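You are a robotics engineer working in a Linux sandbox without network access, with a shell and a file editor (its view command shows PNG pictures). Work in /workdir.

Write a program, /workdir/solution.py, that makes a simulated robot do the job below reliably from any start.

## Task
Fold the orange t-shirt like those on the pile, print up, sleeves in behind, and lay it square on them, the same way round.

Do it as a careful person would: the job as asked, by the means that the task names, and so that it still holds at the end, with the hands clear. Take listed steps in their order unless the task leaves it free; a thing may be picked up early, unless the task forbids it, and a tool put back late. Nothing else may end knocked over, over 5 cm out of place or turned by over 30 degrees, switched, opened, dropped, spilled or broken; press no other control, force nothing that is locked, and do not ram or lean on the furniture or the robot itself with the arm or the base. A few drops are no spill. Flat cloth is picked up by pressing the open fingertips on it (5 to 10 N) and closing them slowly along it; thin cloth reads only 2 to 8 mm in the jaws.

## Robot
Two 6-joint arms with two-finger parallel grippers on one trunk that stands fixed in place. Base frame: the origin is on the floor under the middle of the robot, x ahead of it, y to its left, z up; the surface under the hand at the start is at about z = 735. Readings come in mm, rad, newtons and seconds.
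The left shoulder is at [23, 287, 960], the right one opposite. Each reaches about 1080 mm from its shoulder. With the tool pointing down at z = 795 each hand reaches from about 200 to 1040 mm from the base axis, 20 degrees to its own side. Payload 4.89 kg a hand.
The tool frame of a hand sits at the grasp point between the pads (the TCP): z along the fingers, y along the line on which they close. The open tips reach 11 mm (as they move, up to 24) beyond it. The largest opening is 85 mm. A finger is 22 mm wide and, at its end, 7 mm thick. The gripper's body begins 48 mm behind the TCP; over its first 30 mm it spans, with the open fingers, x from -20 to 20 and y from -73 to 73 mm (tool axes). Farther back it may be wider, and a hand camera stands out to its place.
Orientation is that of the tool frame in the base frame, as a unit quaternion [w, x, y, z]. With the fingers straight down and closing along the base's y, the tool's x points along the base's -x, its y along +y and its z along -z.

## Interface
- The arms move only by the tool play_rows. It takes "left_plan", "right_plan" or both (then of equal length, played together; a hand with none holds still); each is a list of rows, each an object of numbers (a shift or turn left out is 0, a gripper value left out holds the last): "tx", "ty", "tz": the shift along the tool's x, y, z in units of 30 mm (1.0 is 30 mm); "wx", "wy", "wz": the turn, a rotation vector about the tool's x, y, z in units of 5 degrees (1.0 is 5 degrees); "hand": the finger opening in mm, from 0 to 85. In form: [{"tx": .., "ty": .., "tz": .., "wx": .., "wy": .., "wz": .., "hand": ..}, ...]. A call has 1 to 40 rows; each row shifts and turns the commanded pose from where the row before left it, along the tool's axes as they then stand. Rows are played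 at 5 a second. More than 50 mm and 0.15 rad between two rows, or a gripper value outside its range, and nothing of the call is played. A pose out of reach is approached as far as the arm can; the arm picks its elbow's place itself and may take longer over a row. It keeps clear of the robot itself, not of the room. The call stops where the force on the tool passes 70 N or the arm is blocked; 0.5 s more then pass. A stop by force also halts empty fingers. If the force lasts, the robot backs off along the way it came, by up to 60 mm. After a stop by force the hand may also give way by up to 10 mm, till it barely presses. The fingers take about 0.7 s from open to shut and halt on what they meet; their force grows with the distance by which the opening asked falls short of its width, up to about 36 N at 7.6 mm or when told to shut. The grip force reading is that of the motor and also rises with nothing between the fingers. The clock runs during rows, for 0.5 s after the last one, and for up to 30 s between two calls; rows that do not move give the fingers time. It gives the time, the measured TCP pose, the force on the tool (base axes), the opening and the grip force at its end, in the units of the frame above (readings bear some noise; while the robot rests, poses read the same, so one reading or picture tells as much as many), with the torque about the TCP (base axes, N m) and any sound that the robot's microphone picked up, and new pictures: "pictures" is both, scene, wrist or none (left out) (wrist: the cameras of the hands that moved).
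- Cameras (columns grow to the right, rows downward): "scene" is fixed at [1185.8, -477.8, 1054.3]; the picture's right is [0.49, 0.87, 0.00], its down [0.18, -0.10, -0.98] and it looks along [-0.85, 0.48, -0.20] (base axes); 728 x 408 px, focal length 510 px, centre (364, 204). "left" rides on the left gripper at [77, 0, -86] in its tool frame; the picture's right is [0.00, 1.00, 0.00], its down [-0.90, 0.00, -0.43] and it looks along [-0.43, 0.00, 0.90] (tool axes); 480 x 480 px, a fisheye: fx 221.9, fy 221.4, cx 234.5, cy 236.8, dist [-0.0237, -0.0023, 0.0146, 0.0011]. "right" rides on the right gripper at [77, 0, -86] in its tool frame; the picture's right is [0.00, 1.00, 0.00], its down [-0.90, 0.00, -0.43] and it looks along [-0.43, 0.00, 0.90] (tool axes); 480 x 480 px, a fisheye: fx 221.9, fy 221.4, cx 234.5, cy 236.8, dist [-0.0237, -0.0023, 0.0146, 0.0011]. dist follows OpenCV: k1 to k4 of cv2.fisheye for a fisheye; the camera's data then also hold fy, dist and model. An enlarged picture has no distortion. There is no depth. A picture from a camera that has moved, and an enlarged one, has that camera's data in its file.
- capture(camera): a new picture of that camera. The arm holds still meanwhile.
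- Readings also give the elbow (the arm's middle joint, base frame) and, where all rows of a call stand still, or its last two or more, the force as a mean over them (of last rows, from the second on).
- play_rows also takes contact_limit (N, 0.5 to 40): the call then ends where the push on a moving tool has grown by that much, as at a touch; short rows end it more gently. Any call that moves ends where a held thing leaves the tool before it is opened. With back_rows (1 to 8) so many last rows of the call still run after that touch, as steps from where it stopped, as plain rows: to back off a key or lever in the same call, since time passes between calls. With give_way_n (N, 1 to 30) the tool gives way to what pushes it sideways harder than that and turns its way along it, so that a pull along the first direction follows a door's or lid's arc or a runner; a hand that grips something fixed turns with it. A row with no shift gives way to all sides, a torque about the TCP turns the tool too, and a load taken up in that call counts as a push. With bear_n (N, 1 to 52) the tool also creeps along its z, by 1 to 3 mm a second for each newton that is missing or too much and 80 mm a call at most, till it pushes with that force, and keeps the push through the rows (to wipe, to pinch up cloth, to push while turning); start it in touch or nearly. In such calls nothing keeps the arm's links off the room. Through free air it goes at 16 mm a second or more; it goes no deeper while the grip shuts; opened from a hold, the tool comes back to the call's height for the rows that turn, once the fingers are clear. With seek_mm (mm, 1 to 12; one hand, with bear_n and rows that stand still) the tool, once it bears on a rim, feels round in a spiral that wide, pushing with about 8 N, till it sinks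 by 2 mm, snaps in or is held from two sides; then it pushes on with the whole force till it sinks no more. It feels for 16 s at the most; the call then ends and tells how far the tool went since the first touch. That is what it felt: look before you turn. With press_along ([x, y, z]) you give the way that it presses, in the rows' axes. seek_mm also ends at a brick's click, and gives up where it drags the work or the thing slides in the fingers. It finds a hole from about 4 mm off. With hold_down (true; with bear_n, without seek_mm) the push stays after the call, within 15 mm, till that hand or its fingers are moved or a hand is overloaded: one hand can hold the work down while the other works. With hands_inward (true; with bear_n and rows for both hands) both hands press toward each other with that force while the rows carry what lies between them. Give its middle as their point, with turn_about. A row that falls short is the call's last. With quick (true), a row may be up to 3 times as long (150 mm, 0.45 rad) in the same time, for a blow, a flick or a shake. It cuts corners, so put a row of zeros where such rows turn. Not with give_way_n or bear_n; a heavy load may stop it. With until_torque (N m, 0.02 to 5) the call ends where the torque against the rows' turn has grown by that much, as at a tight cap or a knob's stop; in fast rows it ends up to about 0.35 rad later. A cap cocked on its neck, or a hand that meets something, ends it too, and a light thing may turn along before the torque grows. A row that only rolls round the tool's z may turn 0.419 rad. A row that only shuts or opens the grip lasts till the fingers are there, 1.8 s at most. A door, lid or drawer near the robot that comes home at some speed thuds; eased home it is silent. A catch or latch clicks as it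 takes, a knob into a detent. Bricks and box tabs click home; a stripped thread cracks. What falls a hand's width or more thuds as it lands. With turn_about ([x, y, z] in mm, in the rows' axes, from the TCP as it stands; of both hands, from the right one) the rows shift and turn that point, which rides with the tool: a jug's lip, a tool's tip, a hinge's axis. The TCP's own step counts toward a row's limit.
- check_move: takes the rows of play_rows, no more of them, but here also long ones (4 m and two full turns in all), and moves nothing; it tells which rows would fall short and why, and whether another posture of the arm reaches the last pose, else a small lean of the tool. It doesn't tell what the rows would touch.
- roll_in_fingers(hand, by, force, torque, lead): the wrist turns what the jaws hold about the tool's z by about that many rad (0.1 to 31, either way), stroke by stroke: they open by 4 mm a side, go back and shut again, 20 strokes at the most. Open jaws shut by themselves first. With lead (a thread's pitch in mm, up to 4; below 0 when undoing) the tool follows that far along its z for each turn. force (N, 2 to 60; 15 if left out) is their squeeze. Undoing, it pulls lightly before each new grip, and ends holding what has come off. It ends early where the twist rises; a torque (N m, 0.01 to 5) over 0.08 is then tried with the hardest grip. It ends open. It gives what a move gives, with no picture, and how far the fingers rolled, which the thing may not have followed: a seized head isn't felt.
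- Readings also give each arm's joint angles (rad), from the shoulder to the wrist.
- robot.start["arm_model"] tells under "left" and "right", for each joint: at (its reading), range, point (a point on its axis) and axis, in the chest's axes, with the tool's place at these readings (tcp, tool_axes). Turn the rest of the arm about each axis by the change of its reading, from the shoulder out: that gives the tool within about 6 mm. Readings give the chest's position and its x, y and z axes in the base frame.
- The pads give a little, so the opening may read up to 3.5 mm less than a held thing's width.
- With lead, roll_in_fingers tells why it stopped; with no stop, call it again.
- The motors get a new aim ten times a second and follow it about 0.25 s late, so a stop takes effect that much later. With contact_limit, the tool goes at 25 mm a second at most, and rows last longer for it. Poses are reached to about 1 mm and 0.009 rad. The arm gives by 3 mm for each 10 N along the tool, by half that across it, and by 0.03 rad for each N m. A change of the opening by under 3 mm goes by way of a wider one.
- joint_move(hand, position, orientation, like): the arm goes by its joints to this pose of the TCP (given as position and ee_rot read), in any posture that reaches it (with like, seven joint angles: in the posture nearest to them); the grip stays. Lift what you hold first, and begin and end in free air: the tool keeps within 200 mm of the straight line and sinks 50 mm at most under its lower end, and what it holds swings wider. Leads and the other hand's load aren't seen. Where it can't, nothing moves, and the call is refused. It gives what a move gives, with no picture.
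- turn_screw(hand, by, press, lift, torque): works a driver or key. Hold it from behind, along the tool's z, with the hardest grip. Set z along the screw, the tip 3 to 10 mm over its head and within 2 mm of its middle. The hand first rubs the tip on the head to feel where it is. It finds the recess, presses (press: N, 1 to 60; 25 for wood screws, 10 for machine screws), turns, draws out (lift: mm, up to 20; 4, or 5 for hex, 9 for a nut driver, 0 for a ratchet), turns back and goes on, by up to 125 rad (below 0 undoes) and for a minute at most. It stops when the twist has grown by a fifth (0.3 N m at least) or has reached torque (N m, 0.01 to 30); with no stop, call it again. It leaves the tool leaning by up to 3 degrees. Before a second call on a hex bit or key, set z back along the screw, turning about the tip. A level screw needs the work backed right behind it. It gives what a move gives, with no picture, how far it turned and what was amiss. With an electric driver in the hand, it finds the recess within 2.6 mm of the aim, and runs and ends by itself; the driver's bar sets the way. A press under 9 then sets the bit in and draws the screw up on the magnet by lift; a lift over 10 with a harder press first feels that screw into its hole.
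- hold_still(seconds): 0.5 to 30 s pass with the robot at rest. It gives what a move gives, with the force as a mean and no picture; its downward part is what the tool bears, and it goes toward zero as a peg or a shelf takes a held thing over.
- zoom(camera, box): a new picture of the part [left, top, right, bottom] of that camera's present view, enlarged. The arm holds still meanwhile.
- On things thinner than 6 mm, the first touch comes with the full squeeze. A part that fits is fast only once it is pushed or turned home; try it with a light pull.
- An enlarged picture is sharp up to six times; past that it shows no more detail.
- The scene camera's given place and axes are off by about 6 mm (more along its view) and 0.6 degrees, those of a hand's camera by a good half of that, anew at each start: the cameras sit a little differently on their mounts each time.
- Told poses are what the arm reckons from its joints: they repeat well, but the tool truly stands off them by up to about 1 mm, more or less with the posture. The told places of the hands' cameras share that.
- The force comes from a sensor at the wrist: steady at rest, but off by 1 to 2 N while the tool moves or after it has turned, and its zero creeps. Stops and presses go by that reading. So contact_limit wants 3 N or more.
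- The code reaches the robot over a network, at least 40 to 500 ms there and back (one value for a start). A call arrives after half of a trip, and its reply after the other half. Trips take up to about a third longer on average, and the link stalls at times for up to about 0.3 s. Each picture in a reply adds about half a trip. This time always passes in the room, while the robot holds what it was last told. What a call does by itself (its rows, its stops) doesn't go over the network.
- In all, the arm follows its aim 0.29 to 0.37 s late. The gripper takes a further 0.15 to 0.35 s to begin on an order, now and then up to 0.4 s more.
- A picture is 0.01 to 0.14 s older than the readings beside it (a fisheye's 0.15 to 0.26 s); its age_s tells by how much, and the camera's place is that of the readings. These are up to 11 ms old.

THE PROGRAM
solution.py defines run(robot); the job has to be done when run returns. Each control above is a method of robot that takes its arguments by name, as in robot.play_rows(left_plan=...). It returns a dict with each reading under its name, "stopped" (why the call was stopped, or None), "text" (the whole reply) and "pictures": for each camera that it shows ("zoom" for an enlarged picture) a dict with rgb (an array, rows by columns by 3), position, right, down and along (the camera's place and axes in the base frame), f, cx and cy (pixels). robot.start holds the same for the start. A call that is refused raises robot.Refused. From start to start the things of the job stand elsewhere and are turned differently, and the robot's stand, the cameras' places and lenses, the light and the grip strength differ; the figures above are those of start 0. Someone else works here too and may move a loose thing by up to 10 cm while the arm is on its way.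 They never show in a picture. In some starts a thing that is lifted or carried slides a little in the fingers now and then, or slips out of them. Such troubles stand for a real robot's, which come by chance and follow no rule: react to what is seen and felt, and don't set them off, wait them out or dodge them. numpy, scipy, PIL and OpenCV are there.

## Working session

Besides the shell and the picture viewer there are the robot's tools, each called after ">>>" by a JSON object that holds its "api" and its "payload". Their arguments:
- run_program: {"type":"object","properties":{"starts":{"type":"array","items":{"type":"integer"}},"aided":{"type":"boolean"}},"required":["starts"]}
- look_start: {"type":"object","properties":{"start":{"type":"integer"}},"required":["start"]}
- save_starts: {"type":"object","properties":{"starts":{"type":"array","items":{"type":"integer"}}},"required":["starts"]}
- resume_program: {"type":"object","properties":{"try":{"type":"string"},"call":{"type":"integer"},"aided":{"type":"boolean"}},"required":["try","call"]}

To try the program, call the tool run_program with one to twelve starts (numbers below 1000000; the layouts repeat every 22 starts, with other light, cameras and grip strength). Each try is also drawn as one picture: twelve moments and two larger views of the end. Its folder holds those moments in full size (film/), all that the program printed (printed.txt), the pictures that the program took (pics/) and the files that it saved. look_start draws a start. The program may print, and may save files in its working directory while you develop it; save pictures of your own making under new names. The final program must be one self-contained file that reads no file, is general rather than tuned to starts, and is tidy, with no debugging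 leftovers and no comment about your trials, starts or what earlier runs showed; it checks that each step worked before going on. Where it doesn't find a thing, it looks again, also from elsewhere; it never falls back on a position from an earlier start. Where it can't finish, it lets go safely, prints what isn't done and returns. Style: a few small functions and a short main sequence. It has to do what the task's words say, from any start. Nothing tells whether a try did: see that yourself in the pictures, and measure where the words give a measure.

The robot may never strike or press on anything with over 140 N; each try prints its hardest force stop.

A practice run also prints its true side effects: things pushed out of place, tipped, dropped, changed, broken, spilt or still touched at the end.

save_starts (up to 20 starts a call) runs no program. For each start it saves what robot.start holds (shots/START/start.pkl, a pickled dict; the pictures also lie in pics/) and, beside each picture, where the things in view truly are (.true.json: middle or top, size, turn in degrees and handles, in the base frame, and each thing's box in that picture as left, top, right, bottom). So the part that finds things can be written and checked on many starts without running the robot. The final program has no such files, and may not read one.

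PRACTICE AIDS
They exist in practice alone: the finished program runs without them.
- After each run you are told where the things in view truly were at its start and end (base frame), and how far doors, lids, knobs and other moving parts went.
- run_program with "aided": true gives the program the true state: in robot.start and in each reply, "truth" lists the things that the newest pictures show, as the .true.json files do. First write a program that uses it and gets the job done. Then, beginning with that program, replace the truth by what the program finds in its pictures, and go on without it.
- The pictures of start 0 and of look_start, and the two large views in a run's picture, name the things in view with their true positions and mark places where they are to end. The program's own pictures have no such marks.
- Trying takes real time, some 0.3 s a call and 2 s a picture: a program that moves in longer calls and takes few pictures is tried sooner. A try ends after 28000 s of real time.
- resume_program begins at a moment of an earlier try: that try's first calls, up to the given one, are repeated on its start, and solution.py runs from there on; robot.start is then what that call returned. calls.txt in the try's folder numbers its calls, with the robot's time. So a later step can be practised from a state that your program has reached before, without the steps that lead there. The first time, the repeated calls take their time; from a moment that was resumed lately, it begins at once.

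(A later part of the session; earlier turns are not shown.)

```bash
cd /workdir && wc -l src/*.py && cat src/a_base.py src/b_arms.py src/c_vision.py
```

```text
  157 src/a_base.py
  112 src/b_arms.py
  117 src/c_vision.py
   77 src/d_room.py
  233 src/e_plan.py
  189 src/f_act.py
  128 src/g_shirt.py
  102 src/h_spread.py
   70 src/i_fold.py
  165 src/j_steps.py
 1350 total
"""Fold the crumpled t-shirt like those on the pile and lay it square on them.

Lengths are in mm and angles in rad, in the base frame.
"""
from collections import namedtuple
from itertools import accumulate, islice, permutations, product, takewhile

import cv2
import numpy as np
from scipy import ndimage, optimize
from scipy.spatial import distance
from scipy.spatial.transform import Rotation, Slerp

TABLE = 735.0
UP = np.array([0.0, 0.0, 1.0])
DEG = np.pi / 180


class Setback(Exception):
    """A step did not work out; the shirt has to be spread out anew."""


class Miss(Setback):
    """Something was not found or not caught; the step can be tried again."""


# ---------------------------------------------------------------- geometry

def norm(v):
    return np.linalg.norm(v, axis=-1)


def unit(v):
    return v / (norm(v)[..., None] + 1e-9)


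def dot(a, b):
    return (a * b).sum(-1)


def wrap(angle):
    return (angle + np.pi) % (2 * np.pi) - np.pi


def heading(v):
    return np.arctan2(v[..., 1], v[..., 0])


def toward(angle):
    return np.stack([np.cos(angle), np.sin(angle)], -1)


def at(xy, z):
    """Points of the plane, put at the height z."""
    xy = np.asarray(xy, float)
    return np.stack(np.broadcast_arrays(xy[..., 0], xy[..., 1], z), -1)


def turn(vector):
    vector = np.asarray(vector, float)
    return Rotation.from_rotvec(vector.reshape(-1, 3)).as_matrix().reshape(vector.shape + (3,))


def placed(points, pose):
    """Points of a flat thing's own frame on the table; pose is (x, y, heading)."""
    points = np.asarray(points, float)
    return pose[:2] + points[..., :1] * toward(pose[2]) + points[..., 1:] * toward(pose[2] + np.pi / 2)


def relative(points, pose):
    return (points - pose[:2]) @ np.column_stack([toward(pose[2]), toward(pose[2] + np.pi / 2)])


# ---------------------------------------------------------------- arm model

HANDS = ("left", "right")
MIRROR = {"left": np.array([1.0, -1.0, 1.0]), "right": np.ones(3)}
SHOULDER = np.array([60.0, -420.0, 960.0])
UPPER_ARM, FOREARM, WRIST_SIDE, WRIST_OUT, TOOL = 425.0, 392.0, 134.0, 100.0, 242.0
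FINGERTIP = 24.0
JOINT_LOW = np.array([-1.5, -1.2, 0.27, -0.9, 0.45, -2.9])
JOINT_HIGH = np.array([1.7, 1.9, 2.62, 4.6, 2.7, 2.9])
CAMERA = np.array([77.0, 0.0, -86.0])
PARKED = np.array([-0.7, -0.25, 1.6, 1.35, np.pi / 2, 0.0])
HAND_BALLS = np.array([[0, 0, -285], [0, 0, -242], [0, 0, -190], [0, 0, -140], [0, 0, -95],
                       [0, 36, -50], [0, -36, -50], [84, 0, -98]])
BALL_RADII = np.array([65, 65, 70, 58, 58, 58, 48, 48, 48, 52, 52, 52, 55, 52, 45, 48, 48, 32, 32, 28])


def joints_for(hand, tcp, axes):
    """Joint angles that put the tool at these poses; the elbow comes out straight where it can't."""
    z, x = axes[..., 2] * MIRROR[hand], axes[..., 0] * MIRROR[hand]
    wrist = tcp * MIRROR[hand] - TOOL * z - SHOULDER
    q0 = heading(wrist) - np.arcsin(np.minimum(1, WRIST_SIDE / norm(wrist[..., :2])))
    ahead, side = at(toward(q0), 0), at(toward(q0 + np.pi / 2), 0)
    link = unit(np.cross(z, side))
    wrist = wrist - WRIST_OUT * link
    out, high = dot(wrist, ahead), wrist[..., 2]
    q2 = np.arccos(np.clip((out**2 + high**2 - UPPER_ARM**2 - FOREARM**2) / (2 * UPPER_ARM * FOREARM), -1, 1))
    q1 = np.arctan2(out, high) - np.arctan2(FOREARM * np.sin(q2), UPPER_ARM + FOREARM * np.cos(q2))
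    q3 = wrap(q1 + q2 + np.arctan2(link[..., 2], dot(link, ahead)) - 1.8) + 1.8
    q4 = np.arccos(np.clip(dot(z, side), -1, 1))
    q5 = np.arctan2(dot(np.cross(x, link), z), -dot(link, x))
    return np.stack([q0, q1, q2, q3, q4, q5], -1)


def in_range(q, leeway=0):
    return ((q > JOINT_LOW - leeway) & (q < JOINT_HIGH + leeway)).all(-1)


def homeward(hand, xy):
    return (SHOULDER * MIRROR[hand])[:2] - xy


def arm_at(hand, q):
    """For joint angles q: the TCP, the tool's axes, and the middles of balls that cover the arm."""
    q0, q1, q2, q3, q4, q5 = np.moveaxis(q, -1, 0)[..., None]
    ahead = at(toward(q0[..., 0]), 0)
    side = np.cross(UP, ahead)
    elbow = SHOULDER + UPPER_ARM * (np.sin(q1) * ahead + np.cos(q1) * UP)
    fore = FOREARM * (np.sin(q1 + q2) * ahead + np.cos(q1 + q2) * UP)
    link = np.cos(q3 - q1 - q2) * ahead + np.sin(q3 - q1 - q2) * UP
    z = np.cos(q4) * side + np.sin(q4) * np.cross(side, link)
    x = -np.cos(q5) * link - np.sin(q5) * np.cross(z, link)
    wrist = elbow + fore + WRIST_SIDE * side
    arm = [elbow + 40 * side, elbow + 150 * side, *np.linspace(SHOULDER, elbow, 5)[:4] + 138 * side,
           *np.linspace(elbow, elbow + fore, 5)[1:], wrist - 30 * link, wrist + 30 * link]
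    tcp, x, z = (v * MIRROR[hand] for v in (wrist + WRIST_OUT * link + TOOL * z, x, z))
    axes = np.stack([x, np.cross(z, x), z], -1)
    on_hand = tcp[..., None, :] + HAND_BALLS @ np.swapaxes(axes, -1, -2)
    return tcp, axes, np.concatenate([np.stack(arm, -2) * MIRROR[hand], on_hand], -2)


def raised(hand, q, height):
    """The joint angles at which the hand, lifted as straight up as can be, is so high over the table."""
    tcp, axes, balls = arm_at(hand, q)
    rise = max(0, TABLE + height - min(tcp[2], balls[-len(HAND_BALLS):, 2].min() - 50))
    options = joints_for(hand, tcp + at(np.outer(np.arange(0, 250, 10), unit(homeward(hand, tcp[:2]))), rise), axes)
    return np.clip(options[(options[:, 2] > JOINT_LOW[2]).argmax()], JOINT_LOW, JOINT_HIGH)


def route(hand, start, goal, height):
    """Joint angles, a row apart, that take a hand up to the height, over and down."""
    corners = [start, raised(hand, start, height), raised(hand, goal, height), goal]
    angles = [start]
    for leg in zip(corners, corners[1:]):
        tcps, axes, _ = arm_at(hand, np.linspace(*leg, 11))
        rows = max(norm(np.diff(tcps, axis=0)).max() / 4.5, norm(np.diff(axes, axis=0)).max() / 0.0115)
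        angles += list(np.linspace(*leg, int(rows + 0.99) + 1)[1:])
    return np.array(angles)


def gap_between(balls, others):
    squares = dot(balls, balls)[..., None] + dot(others, others)[..., None, :] - 2 * balls @ np.swapaxes(others, -1, -2)
    return (np.sqrt(abs(squares)) - BALL_RADII - BALL_RADII[:, None]).min((-1, -2))


# ---------------------------------------------------------------- moving

def rows_along(start, tcps, axes, counts):
    """Rows that lead from the pose start through the given poses, so many for each."""
    rows = []
    here, facing = start
    for goal, goal_axes, count in zip(tcps, axes, counts):
        spin = Rotation.from_matrix(facing.T @ goal_axes).as_rotvec() / count
        for _ in range(count):
            step = np.r_[facing.T @ (goal - here) / count / 30, spin / (5 * DEG)]
            rows.append(dict(zip(("tx", "ty", "tz", "wx", "wy", "wz"), step.tolist())))
            facing = facing @ turn(spin)
        here = goal
    return rows


class Arms:
    """The robot's two arms, their newest readings and the room in which they move."""

    def __init__(self, robot):
        self.robot = robot
        self.state = robot.start
        self.room = None
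        self.misses = 0

    def pose(self, hand):
        axes = Rotation.from_quat(np.roll(self.state[hand + "_ee_rot"], -1)).as_matrix()
        return np.array(self.state[hand + "_position"]), axes

    def joints(self, hand):
        return np.delete(self.state[hand + "_joint angles"], 2)

    def push(self, hand):
        return self.state[hand + "_ft_force"][2]

    def holds(self, hand, least=0):
        return max(least, 0.3) < self.state[hand + "_width"] < 25

    def picture(self, hand):
        return balanced(self.robot.capture(camera=hand)["pictures"][hand])

    def play(self, rows, **options):
        """Play rows for one hand or both; tell whether they ran to their end."""
        for first in range(0, max(map(len, rows.values())), 40):
            plans = {hand + "_plan": plan[first:first + 40] for hand, plan in rows.items()}
            self.state = self.robot.play_rows(**plans, **options)
            if self.state["stopped"] or "out of reach" in self.state["text"]:
                return False
        return True

    def move(self, paths, speed=240, opening=None, **options):
        """Lead each hand through its (TCPs, axes), in step with the other; set the opening in the last second."""
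        counts = 1
        for hand, (tcps, axes) in paths.items():
            here, facing = self.pose(hand)
            spins = Rotation.from_matrix(np.swapaxes([facing, *axes[:-1]], 1, 2) @ axes).magnitude()
            shifts = norm(np.diff([here, *tcps], axis=0))
            counts = np.maximum(counts, np.ceil(np.maximum(shifts * 5 / speed, spins / 0.147)).astype(int))
        rows = {hand: rows_along(self.pose(hand), *path, counts) for hand, path in paths.items()}
        if opening is not None:
            for plan in rows.values():
                plan[-5:][0]["hand"] = opening
        return self.play(rows, **options)

    def shift(self, shifts, **options):
        """Move each hand by its vector without turning it."""
        return self.move({hand: ([self.pose(hand)[0] + by], [self.pose(hand)[1]]) for hand, by in shifts.items()},
                         **options)

    def routes(self, goals):
        """Paths on which the empty hands get to these joint angles, clear of each other and the room."""
        def risk(gaps):
            return (np.clip(5 - gaps / 10, 0, None)**4).sum()

        routes, options = [], []
        for hand in HANDS:
            poses = [arm_at(hand, route(hand, self.joints(hand), goals.get(hand, PARKED), height))
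                     for height in ((120, 220, 330) if self.room else (330,))]
            routes.append([(risk(self.room.clearance(pose[2])) if self.room else 0, *pose) for pose in poses])
        for pair, head_start in product(product(*routes), (0, 4, -4, 10, -10, 20, -20, 40, -40)):
            waits = max(head_start, 0), max(-head_start, 0)
            rows = np.arange(max(wait + len(one[1]) for wait, one in zip(waits, pair)))
            left, right = ([part[np.clip(rows - wait, 0, len(part) - 1)] for part in one[1:]]
                           for wait, one in zip(waits, pair))
            options.append((len(rows) + sum(map(first, pair)) + risk(gap_between(left[2], right[2])),
                            {"left": left[:2], "right": right[:2]}))
        return min(options, key=first)[1]

    def edge_apart(self):
        """Take each hand a step to where its arm has more room."""
        steps = np.array(list(product((-40, 0, 40), (-40, 0, 40), (0, 40))))
        for hand, other in permutations(HANDS):
            here, axes = self.pose(hand)
            q = joints_for(hand, here + steps, axes)
            balls = arm_at(hand, q)[2]
            gaps = gap_between(balls, arm_at(other, self.joints(other))[2])
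            if self.room:
                gaps = np.minimum(gaps, 4 * self.room.clearance(balls))
            self.shift({hand: steps[(gaps + 100 * in_range(q)).argmax()]})

    def travel(self, goals):
        """Take the open hands to these joint angles; an arm without a goal is parked."""
        for _ in range(3):
            if self.move(self.routes(goals), opening=85):
                return
            self.edge_apart()
        raise Miss("an arm was stopped on its way")

    def set_fingers(self, hands, opening):
        return self.play({hand: [{"hand": opening}] for hand in hands})


# ---------------------------------------------------------------- seeing

CELL = 2.5
CORNER = np.array([150.0, -850.0])
GROUND = CORNER + CELL * np.moveaxis(np.mgrid[:460, :820], 0, -1)


def balanced(picture):
    """The picture without its colour cast, which shows on the green table."""
    r, g, b = np.moveaxis(cv2.blur(picture["rgb"], (7, 7)) + 1.0, -1, 0)
    green = (g > 40) & (g > r) & (g > b) & (g**2 > 1.23 * r * b)
    gains = [np.median((g / r)[green]) / 1.26, 1, np.median((g / b)[green]) / 1.16] if green.sum() > 2000 else 1
    return {**picture, "rgb": np.uint8(np.minimum(picture["rgb"] * gains, 255))}


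def colours_at(picture, points):
    """The colours that a hand camera shows at a grid of points; black where it can't see."""
    x, y, z = ((points - picture["position"]) @ np.array(picture[axis]) for axis in ("right", "down", "along"))
    radius = np.hypot(x, y) + 1e-9
    angle = np.arctan2(radius, z)
    bent = angle * np.polyval([*picture["dist"][::-1], 1], angle**2) / radius
    u, v = picture["f"] * bent * x, picture["fy"] * bent * y
    seen = (angle < 1.05) & ((v < 22) | ((abs(u) < 50) & (v < 110)))
    colours = cv2.remap(cv2.GaussianBlur(picture["rgb"], (0, 0), 0.7), np.float32(u + picture["cx"]),
                        np.float32(v + picture["cy"]), cv2.INTER_LINEAR)
    return np.moveaxis(np.float32(colours) * seen[..., None], -1, 0)


def is_orange(colours):
    r, g, b = colours + 3
    return (r > 25) & (g < 0.76 * r) & (b < 0.64 * r) & (g - b < 0.56 * (r - b)) & (g - b > 0.1 * (r - b))


def is_table(colours):
    r, g, b = colours
    return (g > 20) & (g > 1.1 * r + 2) & (g > b)


def value_at(grid, xy, cell=CELL):
    """A map of the table, read at these points."""
    index = np.moveaxis((np.asarray(xy) - CORNER) / cell, -1, 0)
    return ndimage.map_coordinates(grid, index.reshape(2, -1), order=1, mode="nearest").reshape(index.shape[1:])


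def depth_in(mask):
    """How far each cell lies inside the mask; below zero outside."""
    inside, outside = (cv2.distanceTransform(np.uint8(m), cv2.DIST_L2, 0) for m in (mask, ~mask))
    return np.where(mask, inside - 0.5, 0.5 - outside) * CELL


def largest(mask):
    labels, count = ndimage.label(mask)
    return labels == 1 + np.bincount(labels.ravel())[1:].argmax() if count else mask


def trace(corners, step=12):
    """Points along the line through these corners."""
    corners = np.asarray(corners, float)
    lengths = np.r_[0, np.cumsum(norm(np.diff(corners, axis=0)))]
    marks = np.linspace(0, lengths[-1], int(lengths[-1] / step) + 2)
    return np.column_stack([np.interp(marks, lengths, column) for column in corners.T])


def rectangle(size):
    return trace(np.array([[1, 1], [1, -1], [-1, -1], [-1, 1], [1, 1]]) * size / 2)


def patch(pose, size):
    """The map of a rectangle of this size about a pose."""
    return (abs(relative(GROUND, pose)) < np.divide(size, 2)).all(-1)


def refine(outline, depth, pose):
    """The pose near the given one at which the outline lies best on the border of a depth map."""
    return optimize.least_squares(lambda p: value_at(depth, placed(outline, p)), pose,
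                                  loss="cauchy", f_scale=5, x_scale=[1, 1, 0.005]).x


def locate(outline, depth):
    """The best pose for an outline whose origin lies in the cloth, and its mean misfit."""
    def misfit(points):
        return np.minimum(abs(value_at(depth, points)), 20).mean(-1)

    spots = GROUND[::4, ::4][depth[::4, ::4] >= min(30, depth[::4, ::4].max())]
    angles = np.arange(0, 360, 6) * DEG
    scores = np.array([misfit(spots[:, None] + placed(outline, np.r_[0, 0, angle])) for angle in angles])
    poses = [refine(outline, depth, np.r_[spots[scores[i].argmin()], angles[i]]) for i in scores.min(1).argsort()[:6]]
    best = min(poses, key=lambda pose: misfit(placed(outline, pose)))
    return best, misfit(placed(outline, best))


def cloth_in(picture, height):
    """Maps of the cloth and of the print on it, for cloth that lies so high over the table."""
    colours = colours_at(picture, at(GROUND, TABLE + height))
    orange = is_orange(colours)
    cloth = ndimage.binary_opening(ndimage.binary_fill_holes(orange) & ~is_table(colours), iterations=2)
    whiteness = (colours[2] + 3) / (colours[0] + 3)
    plain = np.median(whiteness[orange]) if orange.any() else 0
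    return cloth, ndimage.binary_erosion(cloth, iterations=5) & (whiteness > plain + 0.4 * (1 - plain))


def shows_neckline(picture, collar, height):
    """Whether the round seam of the front neckline lies about this pose, which is midway between its ends."""
    arcs = np.multiply.outer([49, 56, 63], toward(np.linspace(125, 235, 21) * DEG)).reshape(-1, 2)
    points = placed(np.mgrid[-26:21:2, -22:23:2].reshape(2, -1).T[:, None] + arcs, collar)
    inner, seam, outer = np.split(np.log(colours_at(picture, at(points, TABLE + height)).sum(0) + 1), 3, axis=1)
    return np.percentile(np.minimum(inner, outer) - seam, 30, axis=1).max() > 0.022


def rumpling(picture, mask, height):
    """How strongly folds shade the cloth in a part of the map."""
    light = np.log(colours_at(picture, at(GROUND, TABLE + height)).sum(0) + 1)
    fine, broad = (ndimage.gaussian_filter(light * mask, blur)[mask] / ndimage.gaussian_filter(1.0 * mask, blur)[mask]
                   for blur in (1.3, 6))
    return np.percentile(abs(fine - broad), 97)
```

```bash
cd /workdir && cat src/d_room.py src/e_plan.py src/f_act.py
```

```text
# ---------------------------------------------------------------- the table and what stands on it

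FOLDED = np.array([226.0, 200.0])
PILE_HEIGHT = 41.0
VOXEL = 10.0


def find_pile(cloth, ink):
    """The pose of the pile, heading for its collars, and how badly its outline fits."""
    depth = depth_in(cloth)
    pose, _ = locate(rectangle(FOLDED), depth)
    marks = relative(GROUND[ink], pose)
    marks = marks[norm(marks) < 100]
    if len(marks) < 100:
        return pose, np.inf
    pose[2] += np.round(heading(-marks.mean(0)) / (np.pi / 2)) * np.pi / 2
    pose = refine(rectangle(FOLDED), depth, pose)
    return pose, np.median(abs(value_at(depth, placed(rectangle(FOLDED), pose))))


class Room:
    """Where the table is free, and how far everything is from the other things on it."""

    def __init__(self, pictures):
        views = [colours_at(picture, at(GROUND, TABLE)) for picture in pictures]
        seen = sum(view.any(0) for view in views)
        bare = sum(map(is_table, views)) >= np.clip(seen / 2, 1, 2)
        bare = largest(ndimage.binary_opening(bare, iterations=2))
        hull = cv2.convexHull(np.int32(np.argwhere(bare)[:, ::-1]))
        self.table = depth_in(cv2.fillConvexPoly(np.zeros(bare.shape, np.uint8), hull, 1) > 0)
        orange = ndimage.binary_fill_holes(sum(map(is_orange, views)) > seen / 2)
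        labels, count = ndimage.label(depth_in(orange) > 30)
        areas = np.bincount(labels.ravel()) * CELL**2
        self.cloth = depth_in((labels > 0) & (areas[labels] > 9000)) > -30
        things = ndimage.binary_opening(~bare & (self.table > 25) & (depth_in(self.cloth) < -45))
        self.off_things = -depth_in(things) - 10
        self.free = np.minimum(self.table, self.off_things)
        self.heights = self.heights_of(depth_in(things)[::4, ::4] > -15, pictures)
        self.space = self.space_over(self.heights)
        self.pile = self.off_pile = self.open = self.places = self.handed = None
        self.may_be_stacked = False

    @staticmethod
    def heights_of(things, pictures):
        """A thing ends where the table shows behind it."""
        levels = np.arange(40, 330, VOXEL)
        points = at(GROUND[::4, ::4][things][:, None], TABLE + levels)
        empty = np.any([is_table(colours_at(picture, points)) for picture in pictures], 0)
        heights = np.zeros(things.shape)
        heights[things] = np.where(empty, levels, levels[-1]).min(1)
        return ndimage.maximum_filter(heights, 3) * things

    @staticmethod
    def space_over(heights):
        return ndimage.distance_transform_edt(np.arange(0, 560, VOXEL) > heights[..., None]) * VOXEL

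    def set_pile(self, pose):
        if self.pile is None or norm((pose - self.pile)[:2]) > 15:
            self.places = None
        self.pile = pose
        self.off_pile = (abs(relative(GROUND, pose)) - FOLDED / 2 - 12).max(-1)
        self.open = np.minimum(self.free, self.off_pile)
        self.space = self.space_over(np.maximum(self.heights, PILE_HEIGHT * (self.off_pile[::4, ::4] < 0)))

    def beside_pile(self, picture, points):
        """Which points of the table a picture shows clear of the pile."""
        eye = picture["position"]
        over = points + (eye[:2] - points) * PILE_HEIGHT / (eye[2] - TABLE)
        return np.minimum(value_at(self.off_pile, points), value_at(self.off_pile, over)) > 3

    def clearance(self, balls):
        """How far an arm stays from the table and the things on it."""
        index = np.rint((balls - [*CORNER, TABLE]) / VOXEL).astype(int)
        index = np.clip(index, 0, np.array(self.space.shape) - 1)
        return (self.space[tuple(np.moveaxis(index, -1, 0))] - BALL_RADII).min(-1)


# ---------------------------------------------------------------- planning how the hands go

# A way is a hand's stops, from the pinch to where it lets go.
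# A stop is the place of the shut fingertips (x, y, height), the heading of the held edge's outward normal,
# the hand's lean toward that side, and the play that heading and lean are allowed.
Path = namedtuple("Path", "way cost tcps axes balls")
PINCH_PLAY = 0.55

# One way or two that are gone together, what speaks against them, and the pose at which they leave the shirt.
Option = namedtuple("Option", "cost ways outcome")

# How far from the edge the fingers shut, how wide they open for it, how thick the cloth lies there,
# and what the jaws read at the least if they have all its layers.
Grip = namedtuple("Grip", "bite opening thickness reading")
THIN, THICK, THICKEST = Grip(27, 36, 4, 1.15), Grip(27, 44, 12, 2.3), Grip(28, 50, 12, 4.0)

SIDE, TILT, SLANT, SWIVEL = np.array(list(product(
    (1, -1), *(DEG * np.r_[0, steps, -np.array(steps)] for steps in
               ([15, 28, 40, 52, 68, 85], [15, 30, 50, 70, 86], [14, 30, 60]))))).T
TILTED = turn(-(SIDE * TILT)[:, None] * [1, 0, 0]) @ turn(SIDE[:, None] * np.pi / 2 * UP) @ np.diag([1, -1, -1])
SLANTED = turn(SLANT[:, None] * [0, 1, 0]) @ TILTED
SWIVELLED = turn(SWIVEL[:, None] * UP)


def crowding(gap, least, ample):
    return np.where(gap < least, np.inf, np.clip((ample - gap) / (ample - least), 0, 1)**2)


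def postures(room, hand, stop):
    """The ways to hold a hand at a stop: their numbers, costs, joint angles, TCPs, axes and balls."""
    yaw, lean, play = stop[3:]
    at_pinch = play == PINCH_PLAY
    cost = 0.6 * (SLANT**2 + SWIVEL**2) / play**2 + (1.5 if at_pinch else 0.02) * TILT**2
    fine = np.hypot(SLANT, SWIVEL) <= play
    picks = np.flatnonzero(fine & (SLANT == 0) & (abs(TILT) < 1) if at_pinch else fine)
    axes = turn(yaw * UP) @ SWIVELLED[picks] @ turn([0, lean, 0]) @ SLANTED[picks]
    tcps = stop[:3] + TABLE * UP - FINGERTIP * axes[..., 2]
    q = joints_for(hand, tcps, axes)
    fine = in_range(q) & (not at_pinch or in_range(joints_for(hand, tcps + at(14 * toward(yaw), 10), axes)))
    picks, q = picks[fine], q[fine]
    tcps, axes, balls = arm_at(hand, q)
    cost = cost[picks] + crowding(room.clearance(balls), 6, 30) + 0.4 * crowding(q[:, 2], 0.2, 0.7)
    if at_pinch and stop[2] == 0:
        cost += 3 * crowding(value_at(room.open, stop[:2] + np.outer([-5, 40], toward(yaw))).min(), -6, 30)
    best = cost.argsort()[:min(240, np.isfinite(cost).sum())]
    return picks[best], cost[best], q[best], tcps[best], axes[best], balls[best]


def chains(way, layers, other_arm):
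    """Paths through the postures of a way beside the other arm's balls, one for each pinch, the easiest first.

    A hand that tilts or swivels away from how it pinched twists the cloth.
    """
    links = []
    for i, (picks, cost, q, _, _, balls) in enumerate(layers):
        cost = cost + crowding(gap_between(balls, other_arm[i]), 18, 70)
        if i == 0:
            pinches, costs = picks, cost
        else:
            jumps = distance.cdist(q, layers[i - 1][2])
            twists = (TILT[picks, None] - TILT[pinches])**2 + (SWIVEL[picks, None] - SWIVEL[pinches])**2
            steps = np.where((SIDE[picks, None] == SIDE[pinches]) & (jumps < 1.6),
                             costs + 0.1 * jumps**2 + 1.5 * twists / way[i, 5]**4, np.inf)
            links.append(steps.argmin(1))
            pinches, costs = pinches[links[-1]], cost + steps.min(1)
        if not np.isfinite(costs).any():
            return
    while costs.min() < np.inf:
        chain = [costs.argmin()]
        for link in links[::-1]:
            chain.insert(0, link[chain[0]])
        yield Path(way, costs.min(), *(np.array([layer[k][i] for layer, i in zip(layers, chain)]) for k in (3, 4, 5)))
        used = pinches[chain[-1]]
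        costs[(TILT[pinches] == TILT[used]) & (SIDE[pinches] == SIDE[used])] = np.inf


def teamwork(room, hands, ways):
    """Paths by hand on which these hands can go these ways together."""
    layers = [[postures(room, hand, stop) for stop in way] for hand, way in zip(hands, ways)]
    for (hand, way, own), *others in permutations(zip(hands, ways, layers)):
        parked = arm_at(HANDS[hand == "left"], PARKED)[2]
        for path in islice(chains(way, own, [parked] * len(way)), 10):
            if not others:
                yield {hand: path}
            for other, *course in others:
                for beside in islice(chains(*course, path.balls), 1):
                    yield {hand: path, other: beside}


def all_clear(room, paths):
    """Whether the arms keep off each other and the room between the stops, too."""
    arms = []
    for hand, path in paths.items():
        stops = np.arange(len(path.way))
        marks = np.linspace(0, stops[-1], 5 * len(stops))
        axes = Slerp(stops, Rotation.from_matrix(path.axes))(marks).as_matrix()
        q = joints_for(hand, np.column_stack([np.interp(marks, stops, column) for column in path.tcps.T]), axes)
        arms.append(arm_at(hand, q)[2])
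        if not in_range(q, 0.12).all() or room.clearance(arms[-1]).min() < 0:
            return False
    return len(arms) < 2 or gap_between(*arms).min() > 14


def total(costs):
    """The sum of costs; those after an infinite one are not worked out."""
    result = 0
    for result in accumulate(costs):
        if result == np.inf:
            break
    return result


def reaches(room, hand, way):
    """Whether a hand gets to where its way begins, goes farthest and ends."""
    far = norm(homeward(hand, way[:, :2]))
    return far.max() < 1110 and all(len(postures(room, hand, way[i])[0]) for i in (0, far.argmax(), -1))


def plans(room, options, enough=4):
    """The first few options that the hands can manage, as (cost, paths, outcome), the easiest first."""
    found = []
    for option in islice(options, 500):
        for hands in permutations(HANDS, len(option.ways)):
            if option.cost < np.inf and all(reaches(room, *pair) for pair in zip(hands, option.ways)):
                rated = [(option.cost + sum(path.cost for path in paths.values()), paths, option.outcome)
                         for paths in teamwork(room, hands, option.ways)]
                found += islice((plan for plan in sorted(rated, key=first) if all_clear(room, plan[1])), 1)
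        if len(found) >= enough:
            break
    return sorted(found, key=first)


def effort(room, options):
    """The cost of the first option that the hands can manage."""
    return min(map(first, plans(room, options, 1)), default=np.inf)


def first(items):
    return items[0]


def sites(room, left_half, jobs, margin, spacing=40):
    """Poses at which a shape lies on open table, with their costs, the most promising first.

    Each job lists the points that one hand is going to have to reach, and those for the other hand.
    """
    footprint = np.concatenate([trace([point, point * [1, -1]], 90) for point in trace(left_half, 25)])
    spots = GROUND[::8, ::8][room.open[::8, ::8] > 0]
    poses, costs = [], []
    for angle in np.arange(0, 360, 6) * DEG:
        points = spots[:, None, None, None] + placed(jobs, np.r_[0, 0, angle])
        far = [crowding(1070 - norm(homeward(hand, points)).max(-1), 0, 300) for hand in HANDS]
        cost = (far[0] + far[1][..., ::-1]).min(-1).sum(-1)
        near = spots[cost < np.inf]
        spare = value_at(room.open, near[:, None] + placed(footprint, np.r_[0, 0, angle])).min(-1)
        costs.append(3 * crowding(spare, margin, margin + 60) + 2 * cost[cost < np.inf])
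        poses.append(at(near, angle))
    poses, costs = np.concatenate(poses), np.concatenate(costs)
    while costs.min(initial=np.inf) < np.inf:
        pose = poses[costs.argmin()]
        yield costs.min(), pose
        costs[np.maximum(norm(poses[:, :2] - pose[:2]), 200 * abs(wrap(poses[:, 2] - pose[2]))) < spacing] = np.inf


# ---------------------------------------------------------------- ways for the cloth

# A hold is where the fingertips shut on the cloth (x, y) and the heading of the outward normal of the edge there.

def within(pose, x, y=0.0, turned=0.0):
    """A pose that is given in another's frame."""
    return np.r_[placed([x, y], pose), pose[2] + turned]


def way_from(hold, stops=(), level=0):
    return np.array([[*hold[:2], level, hold[2], 0, PINCH_PLAY], *stops])


def folding(hold, crease, height, lean, play, pull=0):
    """The way that turns cloth over a crease, which heads for the hold; the shirt may first be pulled that way."""
    x, y = relative(hold[:2], crease)
    skew = wrap(hold[2] - crease[2])
    stops = [[*placed([x + share * pull, y], crease), 60, hold[2], 0, play] for share in (0.2, 1) if pull]
    for share in np.linspace(0, 1, 7)[1:]:
        cos, sin = toward(share * np.pi)
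        stops.append([*placed([0.9 * pull + x * cos, y], crease), 0.8 * x * sin + height * share,
                      crease[2] + skew * cos, -lean * share, play])
    return way_from(hold, stops)


def laying(holds, source, goal, flip, descent, widen=1.0, level=0):
    """The ways that hang the cloth from the holds and trail it down, so that the frame source comes to lie at goal.

    Both frames lie between the hands and head away from the cloth.
    descent lists how far before the goal and how high the hands go, with their lean and play.
    """
    sense = -1 if flip else 1
    top = within(goal, -descent[0][0])[:2]
    rise, play = descent[0][1], descent[0][3]
    risen = source[:2] + min(0.4, 0.4 * rise / (norm(top - source[:2]) + 1)) * (top - source[:2])
    shortest = wrap(goal[2] + np.pi * flip - source[2])
    for spin in [shortest] + [shortest - 2 * np.pi * np.sign(shortest)] * int(abs(shortest) > 2.4):
        course = [(np.r_[(source[:2] + risen) / 2, source[2]], level + 0.28 * rise, 0, 0.7 * play),
                  (np.r_[risen, source[2]], 0.7 * rise, 0, play)]
        for share in np.linspace(0, 1, int(max(abs(spin) / 0.6, norm(top - risen) / 220)) + 2)[1:]:
            course.append((np.r_[risen + share * (top - risen), source[2] + share * spin], rise + 35,
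                           share * descent[0][2], play))
        course += [(np.r_[within(goal, -before)[:2], source[2] + spin], *rest) for before, *rest in descent]
        yield [way_from(hold, [[*placed(relative(hold[:2], source) * widen, pose), height,
                                hold[2] + pose[2] - source[2], sense * lean, loose]
                               for pose, height, lean, loose in course], level) for hold in holds]


def trailing(drop, play, drag=35):
    """The descent that lays cloth out which hangs so far down, and draws its far end so far over the table."""
    return [(drop + drag, drop, 0, 1.75), (drop / 2 + min(drag, 15), drop / 2, 0.2, play),
            (22, 50, 0.4, play), (0, 15, 0.4, play)]


def dragging(holds, source, poses, lean):
    """The ways that slide the cloth over the table, so that the frame source passes through these poses."""
    return [way_from(hold, [[*placed(relative(hold[:2], source), pose), 22, hold[2] + pose[2] - source[2], lean, 1]
                            for pose in poses]) for hold in holds]


def span(holds):
    return norm((holds[0] - holds[1])[:2])


def between(left, right):
    """The frame midway between two holds."""
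    return np.r_[(left + right)[:2] / 2, heading(left - right) - np.pi / 2]


# ---------------------------------------------------------------- looking

SURVEY = np.array([[-0.9, 0.05, 1.05, 1.1, 1.571, 0], [-0.35, 0.55, 0.6, 1.0, 1.571, 0],
                   [0.2, 0.0, 1.1, 1.1, 1.571, 0], [-0.2, -0.35, 1.4, 1.15, 1.571, 0]])


def view(arms, spot, height):
    """A picture of a spot on the table, from as nearly above it as a camera gets."""
    for back, hand in product(range(0, 900, 40), sorted(HANDS, key=lambda hand: norm(homeward(hand, spot)))):
        home = unit(homeward(hand, spot))
        x, z = unit(at(height * home, -back)), unit(at(-back * home, -height))
        axes = np.column_stack([x, np.cross(z, x), z])
        q = joints_for(hand, at(spot + back * home, TABLE + height) - axes @ CAMERA, axes)
        if in_range(q):
            arms.travel({hand: q})
            return arms.picture(hand)
    raise Setback("no camera gets there")


def survey(arms):
    """Look over the whole table, find the pile and tell roughly where the shirt lies."""
    pictures = []
    for q in SURVEY + [0.07 * arms.misses, 0, 0, 0, 0, 0]:
        arms.travel(dict.fromkeys(HANDS, q))
        pictures += [arms.picture(hand) for hand in HANDS]
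    room = arms.room = Room(pictures)
    if not room.cloth.any():
        raise Miss("no shirts are in sight")
    middle = GROUND[room.cloth].mean(0)
    cloth, ink = cloth_in(min(pictures, key=lambda picture: norm(picture["position"][:2] - middle)), 34)
    look_at_pile(arms, find_pile(cloth & (depth_in(room.cloth) > -40), ink)[0][:2])
    loose = room.cloth & (room.off_pile > 20)
    return at(GROUND[loose].mean(0) if loose.any() else middle, 0)


def look_at_pile(arms, spot):
    for height in (370, 480, 420):
        cloth, ink = cloth_in(view(arms, spot, height), 34)
        pose, misfit = find_pile(cloth & (norm(GROUND - spot) < 300), ink)
        if misfit < 6:
            return arms.room.set_pile(pose)
        if misfit < np.inf:
            spot = pose[:2]
    raise Miss("the pile is not to be made out")


def look_at_shirt(arms, pose, height, thickness):
    """The shirt, which is expected at about this pose; None if it lies nowhere beside the pile."""
    room, spot, shirt = arms.room, pose[:2], None
    for _ in range(3):
        picture = view(arms, spot, height)
        colours = colours_at(picture, at(GROUND, TABLE + thickness))
        if is_table(colours)[room.off_pile < -30].mean() > 0.03:
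            look_at_pile(arms, room.pile[:2])
        cloth, ink = cloth_in(picture, thickness)
        cloth &= room.beside_pile(picture, GROUND) & (room.table > -40) & (room.off_things > 0)
        cloth = largest(ndimage.binary_opening(cloth, iterations=3))
        if cloth.sum() * CELL**2 < 9000:
            spot, height = (spot + GROUND[(room.open > 0) & (norm(GROUND) < 1100)].mean(0)) / 2, 580
            continue
        shirt = Shirt(pose, depth_in(cloth), (ink & cloth).sum() * CELL**2 > 400, picture)
        if colours.any(0)[ndimage.binary_dilation(cloth, iterations=2)].all():
            break
        spot, height = np.array(cv2.minEnclosingCircle(np.float32(GROUND[cloth]))[0]), height + 40
    return shirt


def check_stack(arms):
    """Make sure that the shirt lies smooth and square on the pile, with print and collar in the middle."""
    pile = arms.room.pile
    picture = view(arms, pile[:2], 400)
    cloth, ink = cloth_in(picture, 55)
    cloth = largest(cloth & (norm(GROUND - pile[:2]) < 300))
    points, marks = relative(GROUND[cloth], pile), relative(GROUND[ink & cloth], pile)
    if len(marks) * CELL**2 < 2500 or (abs(marks.mean(0) - [-24, 0]) > [22, 20]).any():
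        raise Setback("the print is not in the middle")
    if (abs(points) > FOLDED / 2 + 28).any() or (np.ptp(points, axis=0) > FOLDED + 36).any():
        raise Setback("the shirt doesn't match the pile's edges")
    extents = np.percentile(np.c_[points, -points], [94, 97, 100], axis=0)
    if np.diff(extents, 2, axis=0).max() > 15:
        raise Setback("a part of the shirt sticks out")
    if not shows_neckline(picture, within(pile, 114), 62):
        raise Setback("the collar is not in the middle")
    plain = patch(within(pile, -25), 152) & (depth_in(ink) < -8)
    if rumpling(picture, plain, 62) > 0.19:
        raise Setback("the shirt is not smooth")


# ---------------------------------------------------------------- handling the cloth

PRESS = 7.0


def drift(room, picture, depth, stop, grip):
    """How far the cloth's edge at a way's first stop lies from where the map has it."""
    near = GROUND[norm(GROUND - stop[:2] - grip.bite * toward(stop[3])) < 55]
    colours = colours_at(picture, at(near[None], TABLE + grip.thickness))[:, 0]
    orange, table = is_orange(colours) & room.beside_pile(picture, near), is_table(colours)
    shifts = np.mgrid[-24:25:2, -24:25:2].reshape(2, -1).T
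    expected = value_at(np.float32(depth > 0), near - shifts[:, None])
    misfit = (expected * table + (1 - expected) * orange).mean(1) + 0.002 * norm(shifts)
    if misfit.min() > 0.25:
        raise Miss("the shirt is no longer where it was")
    return shifts[misfit.argmin()]


def touch_down(arms, landing, grip):
    """Lower the open hands onto the cloth at these places till they press on it lightly."""
    rest = {hand: arms.push(hand) for hand in landing}
    arms.shift({hand: spot + 22 * UP - arms.pose(hand)[0] for hand, spot in landing.items()},
               speed=60, opening=grip.opening)
    arms.shift(dict.fromkeys(landing, (0.75 * grip.thickness - 25) * UP), contact_limit=12)
    for _ in range(12):
        pushes = {hand: arms.push(hand) - rest[hand] for hand in landing}
        if all(abs(push - PRESS) < 3 for push in pushes.values()):
            break
        arms.shift({hand: 0.4 * (push - PRESS) * UP for hand, push in pushes.items()})


def pinch(arms, paths, shirt, grip):
    """Press the open fingertips down astride the edge and close them; the inner one keeps its place on the cloth."""
    arms.travel({hand: joints_for(hand, path.tcps[0] + 55 * UP, path.axes[0]) for hand, path in paths.items()})
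    landing, outward, off, rows = {}, {}, {}, {}
    for hand, path in paths.items():
        stop, axes = path.way[0], path.axes[0]
        outward[hand] = (grip.opening / 2 - 4) * at(unit(axes[:2, 1] * dot(axes[:2, 1], toward(stop[3]))), 0)
        landing[hand] = path.tcps[0] + 11 * abs(axes[2, 0]) * UP + outward[hand]
        off[hand] = drift(arms.room, arms.picture(hand), shirt.depth, stop, grip) if stop[2] == 0 else (0, 0)
    if grip is not THIN:
        off = dict.fromkeys(paths, np.mean(list(off.values()), 0))
    touch_down(arms, {hand: landing[hand] + at(off[hand], 0) for hand in paths}, grip)
    for hand in paths:
        here, axes = arms.pose(hand)
        shut = here - outward[hand]
        rows[hand] = rows_along((here, axes), [shut, shut, shut + 10 * UP], [axes] * 3, [5, 3, 1])
        for row, width in zip(rows[hand], np.linspace(0.8 * grip.opening, 0, 5)):
            row["hand"] = float(width)
    arms.play(rows)
    if not all(arms.holds(hand, grip.reading * 0.85**arms.misses) for hand in paths):
        raise Miss("the fingers did not catch the cloth")


def lead(arms, paths, speed):
    """Take the hands along their paths, going on from the next stop where an arm falls short; tell if they arrived."""
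    stop = 1
    for _ in range(3):
        if arms.move({hand: (path.tcps[stop:], path.axes[stop:]) for hand, path in paths.items()}, speed=speed):
            return True
        gaps = sum(norm(path.tcps[stop:] - arms.pose(hand)[0]) for hand, path in paths.items())
        if arms.state["stopped"] or gaps.argmin() == len(gaps) - 1:
            return gaps[-1] < 40
        stop += 1 + gaps.argmin()
    return False


def perform(arms, shirt, choices, grip=THIN, speed=220):
    """Pinch the shirt, lead it along the easiest of the plans and let go; tell where it should now lie."""
    if not choices:
        raise Setback("the hands can't get there")
    _, paths, outcome = choices[2 * arms.misses % len(choices)]
    try:
        pinch(arms, paths, shirt, grip)
        if not lead(arms, paths, speed) or not all(map(arms.holds, paths)):
            raise Setback("the shirt slipped or the hands were stopped")
    finally:
        let_go(arms, paths)
    return outcome


def hoist(arms, hand):
    """Bring the shirt, which hangs from this hand alone, high over the most open part of the table."""
    handy = abs(norm(homeward(hand, GROUND)) - 730) < 130
    spot = GROUND[handy][arms.room.open[handy].argmax()]
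    axes = turn(heading(homeward(hand, spot)) * UP) @ turn([0, 1, 0]) @ np.diag([1, -1, -1])
    arms.move(arms.routes({hand: joints_for(hand, at(spot, TABLE + DIAGONAL), axes)}))


def let_go(arms, hands):
    """Open the fingers and draw them out of the cloth; what they still hold high up is lowered first."""
    aloft = [hand for hand in hands if arms.holds(hand) and arms.pose(hand)[0][2] > TABLE + 150]
    if len(aloft) == 1:
        hoist(arms, *aloft)
    if aloft:
        tcps = np.array([arms.pose(hand)[0] for hand in aloft])
        arms.shift(dict(zip(aloft, at(0.4 * (tcps.mean(0) - tcps), TABLE + 130 - tcps[:, 2]))))
    arms.set_fingers(hands, 38)
    arms.shift({hand: 8 * UP - 45 * arms.pose(hand)[1][:, 2] for hand in hands})
```

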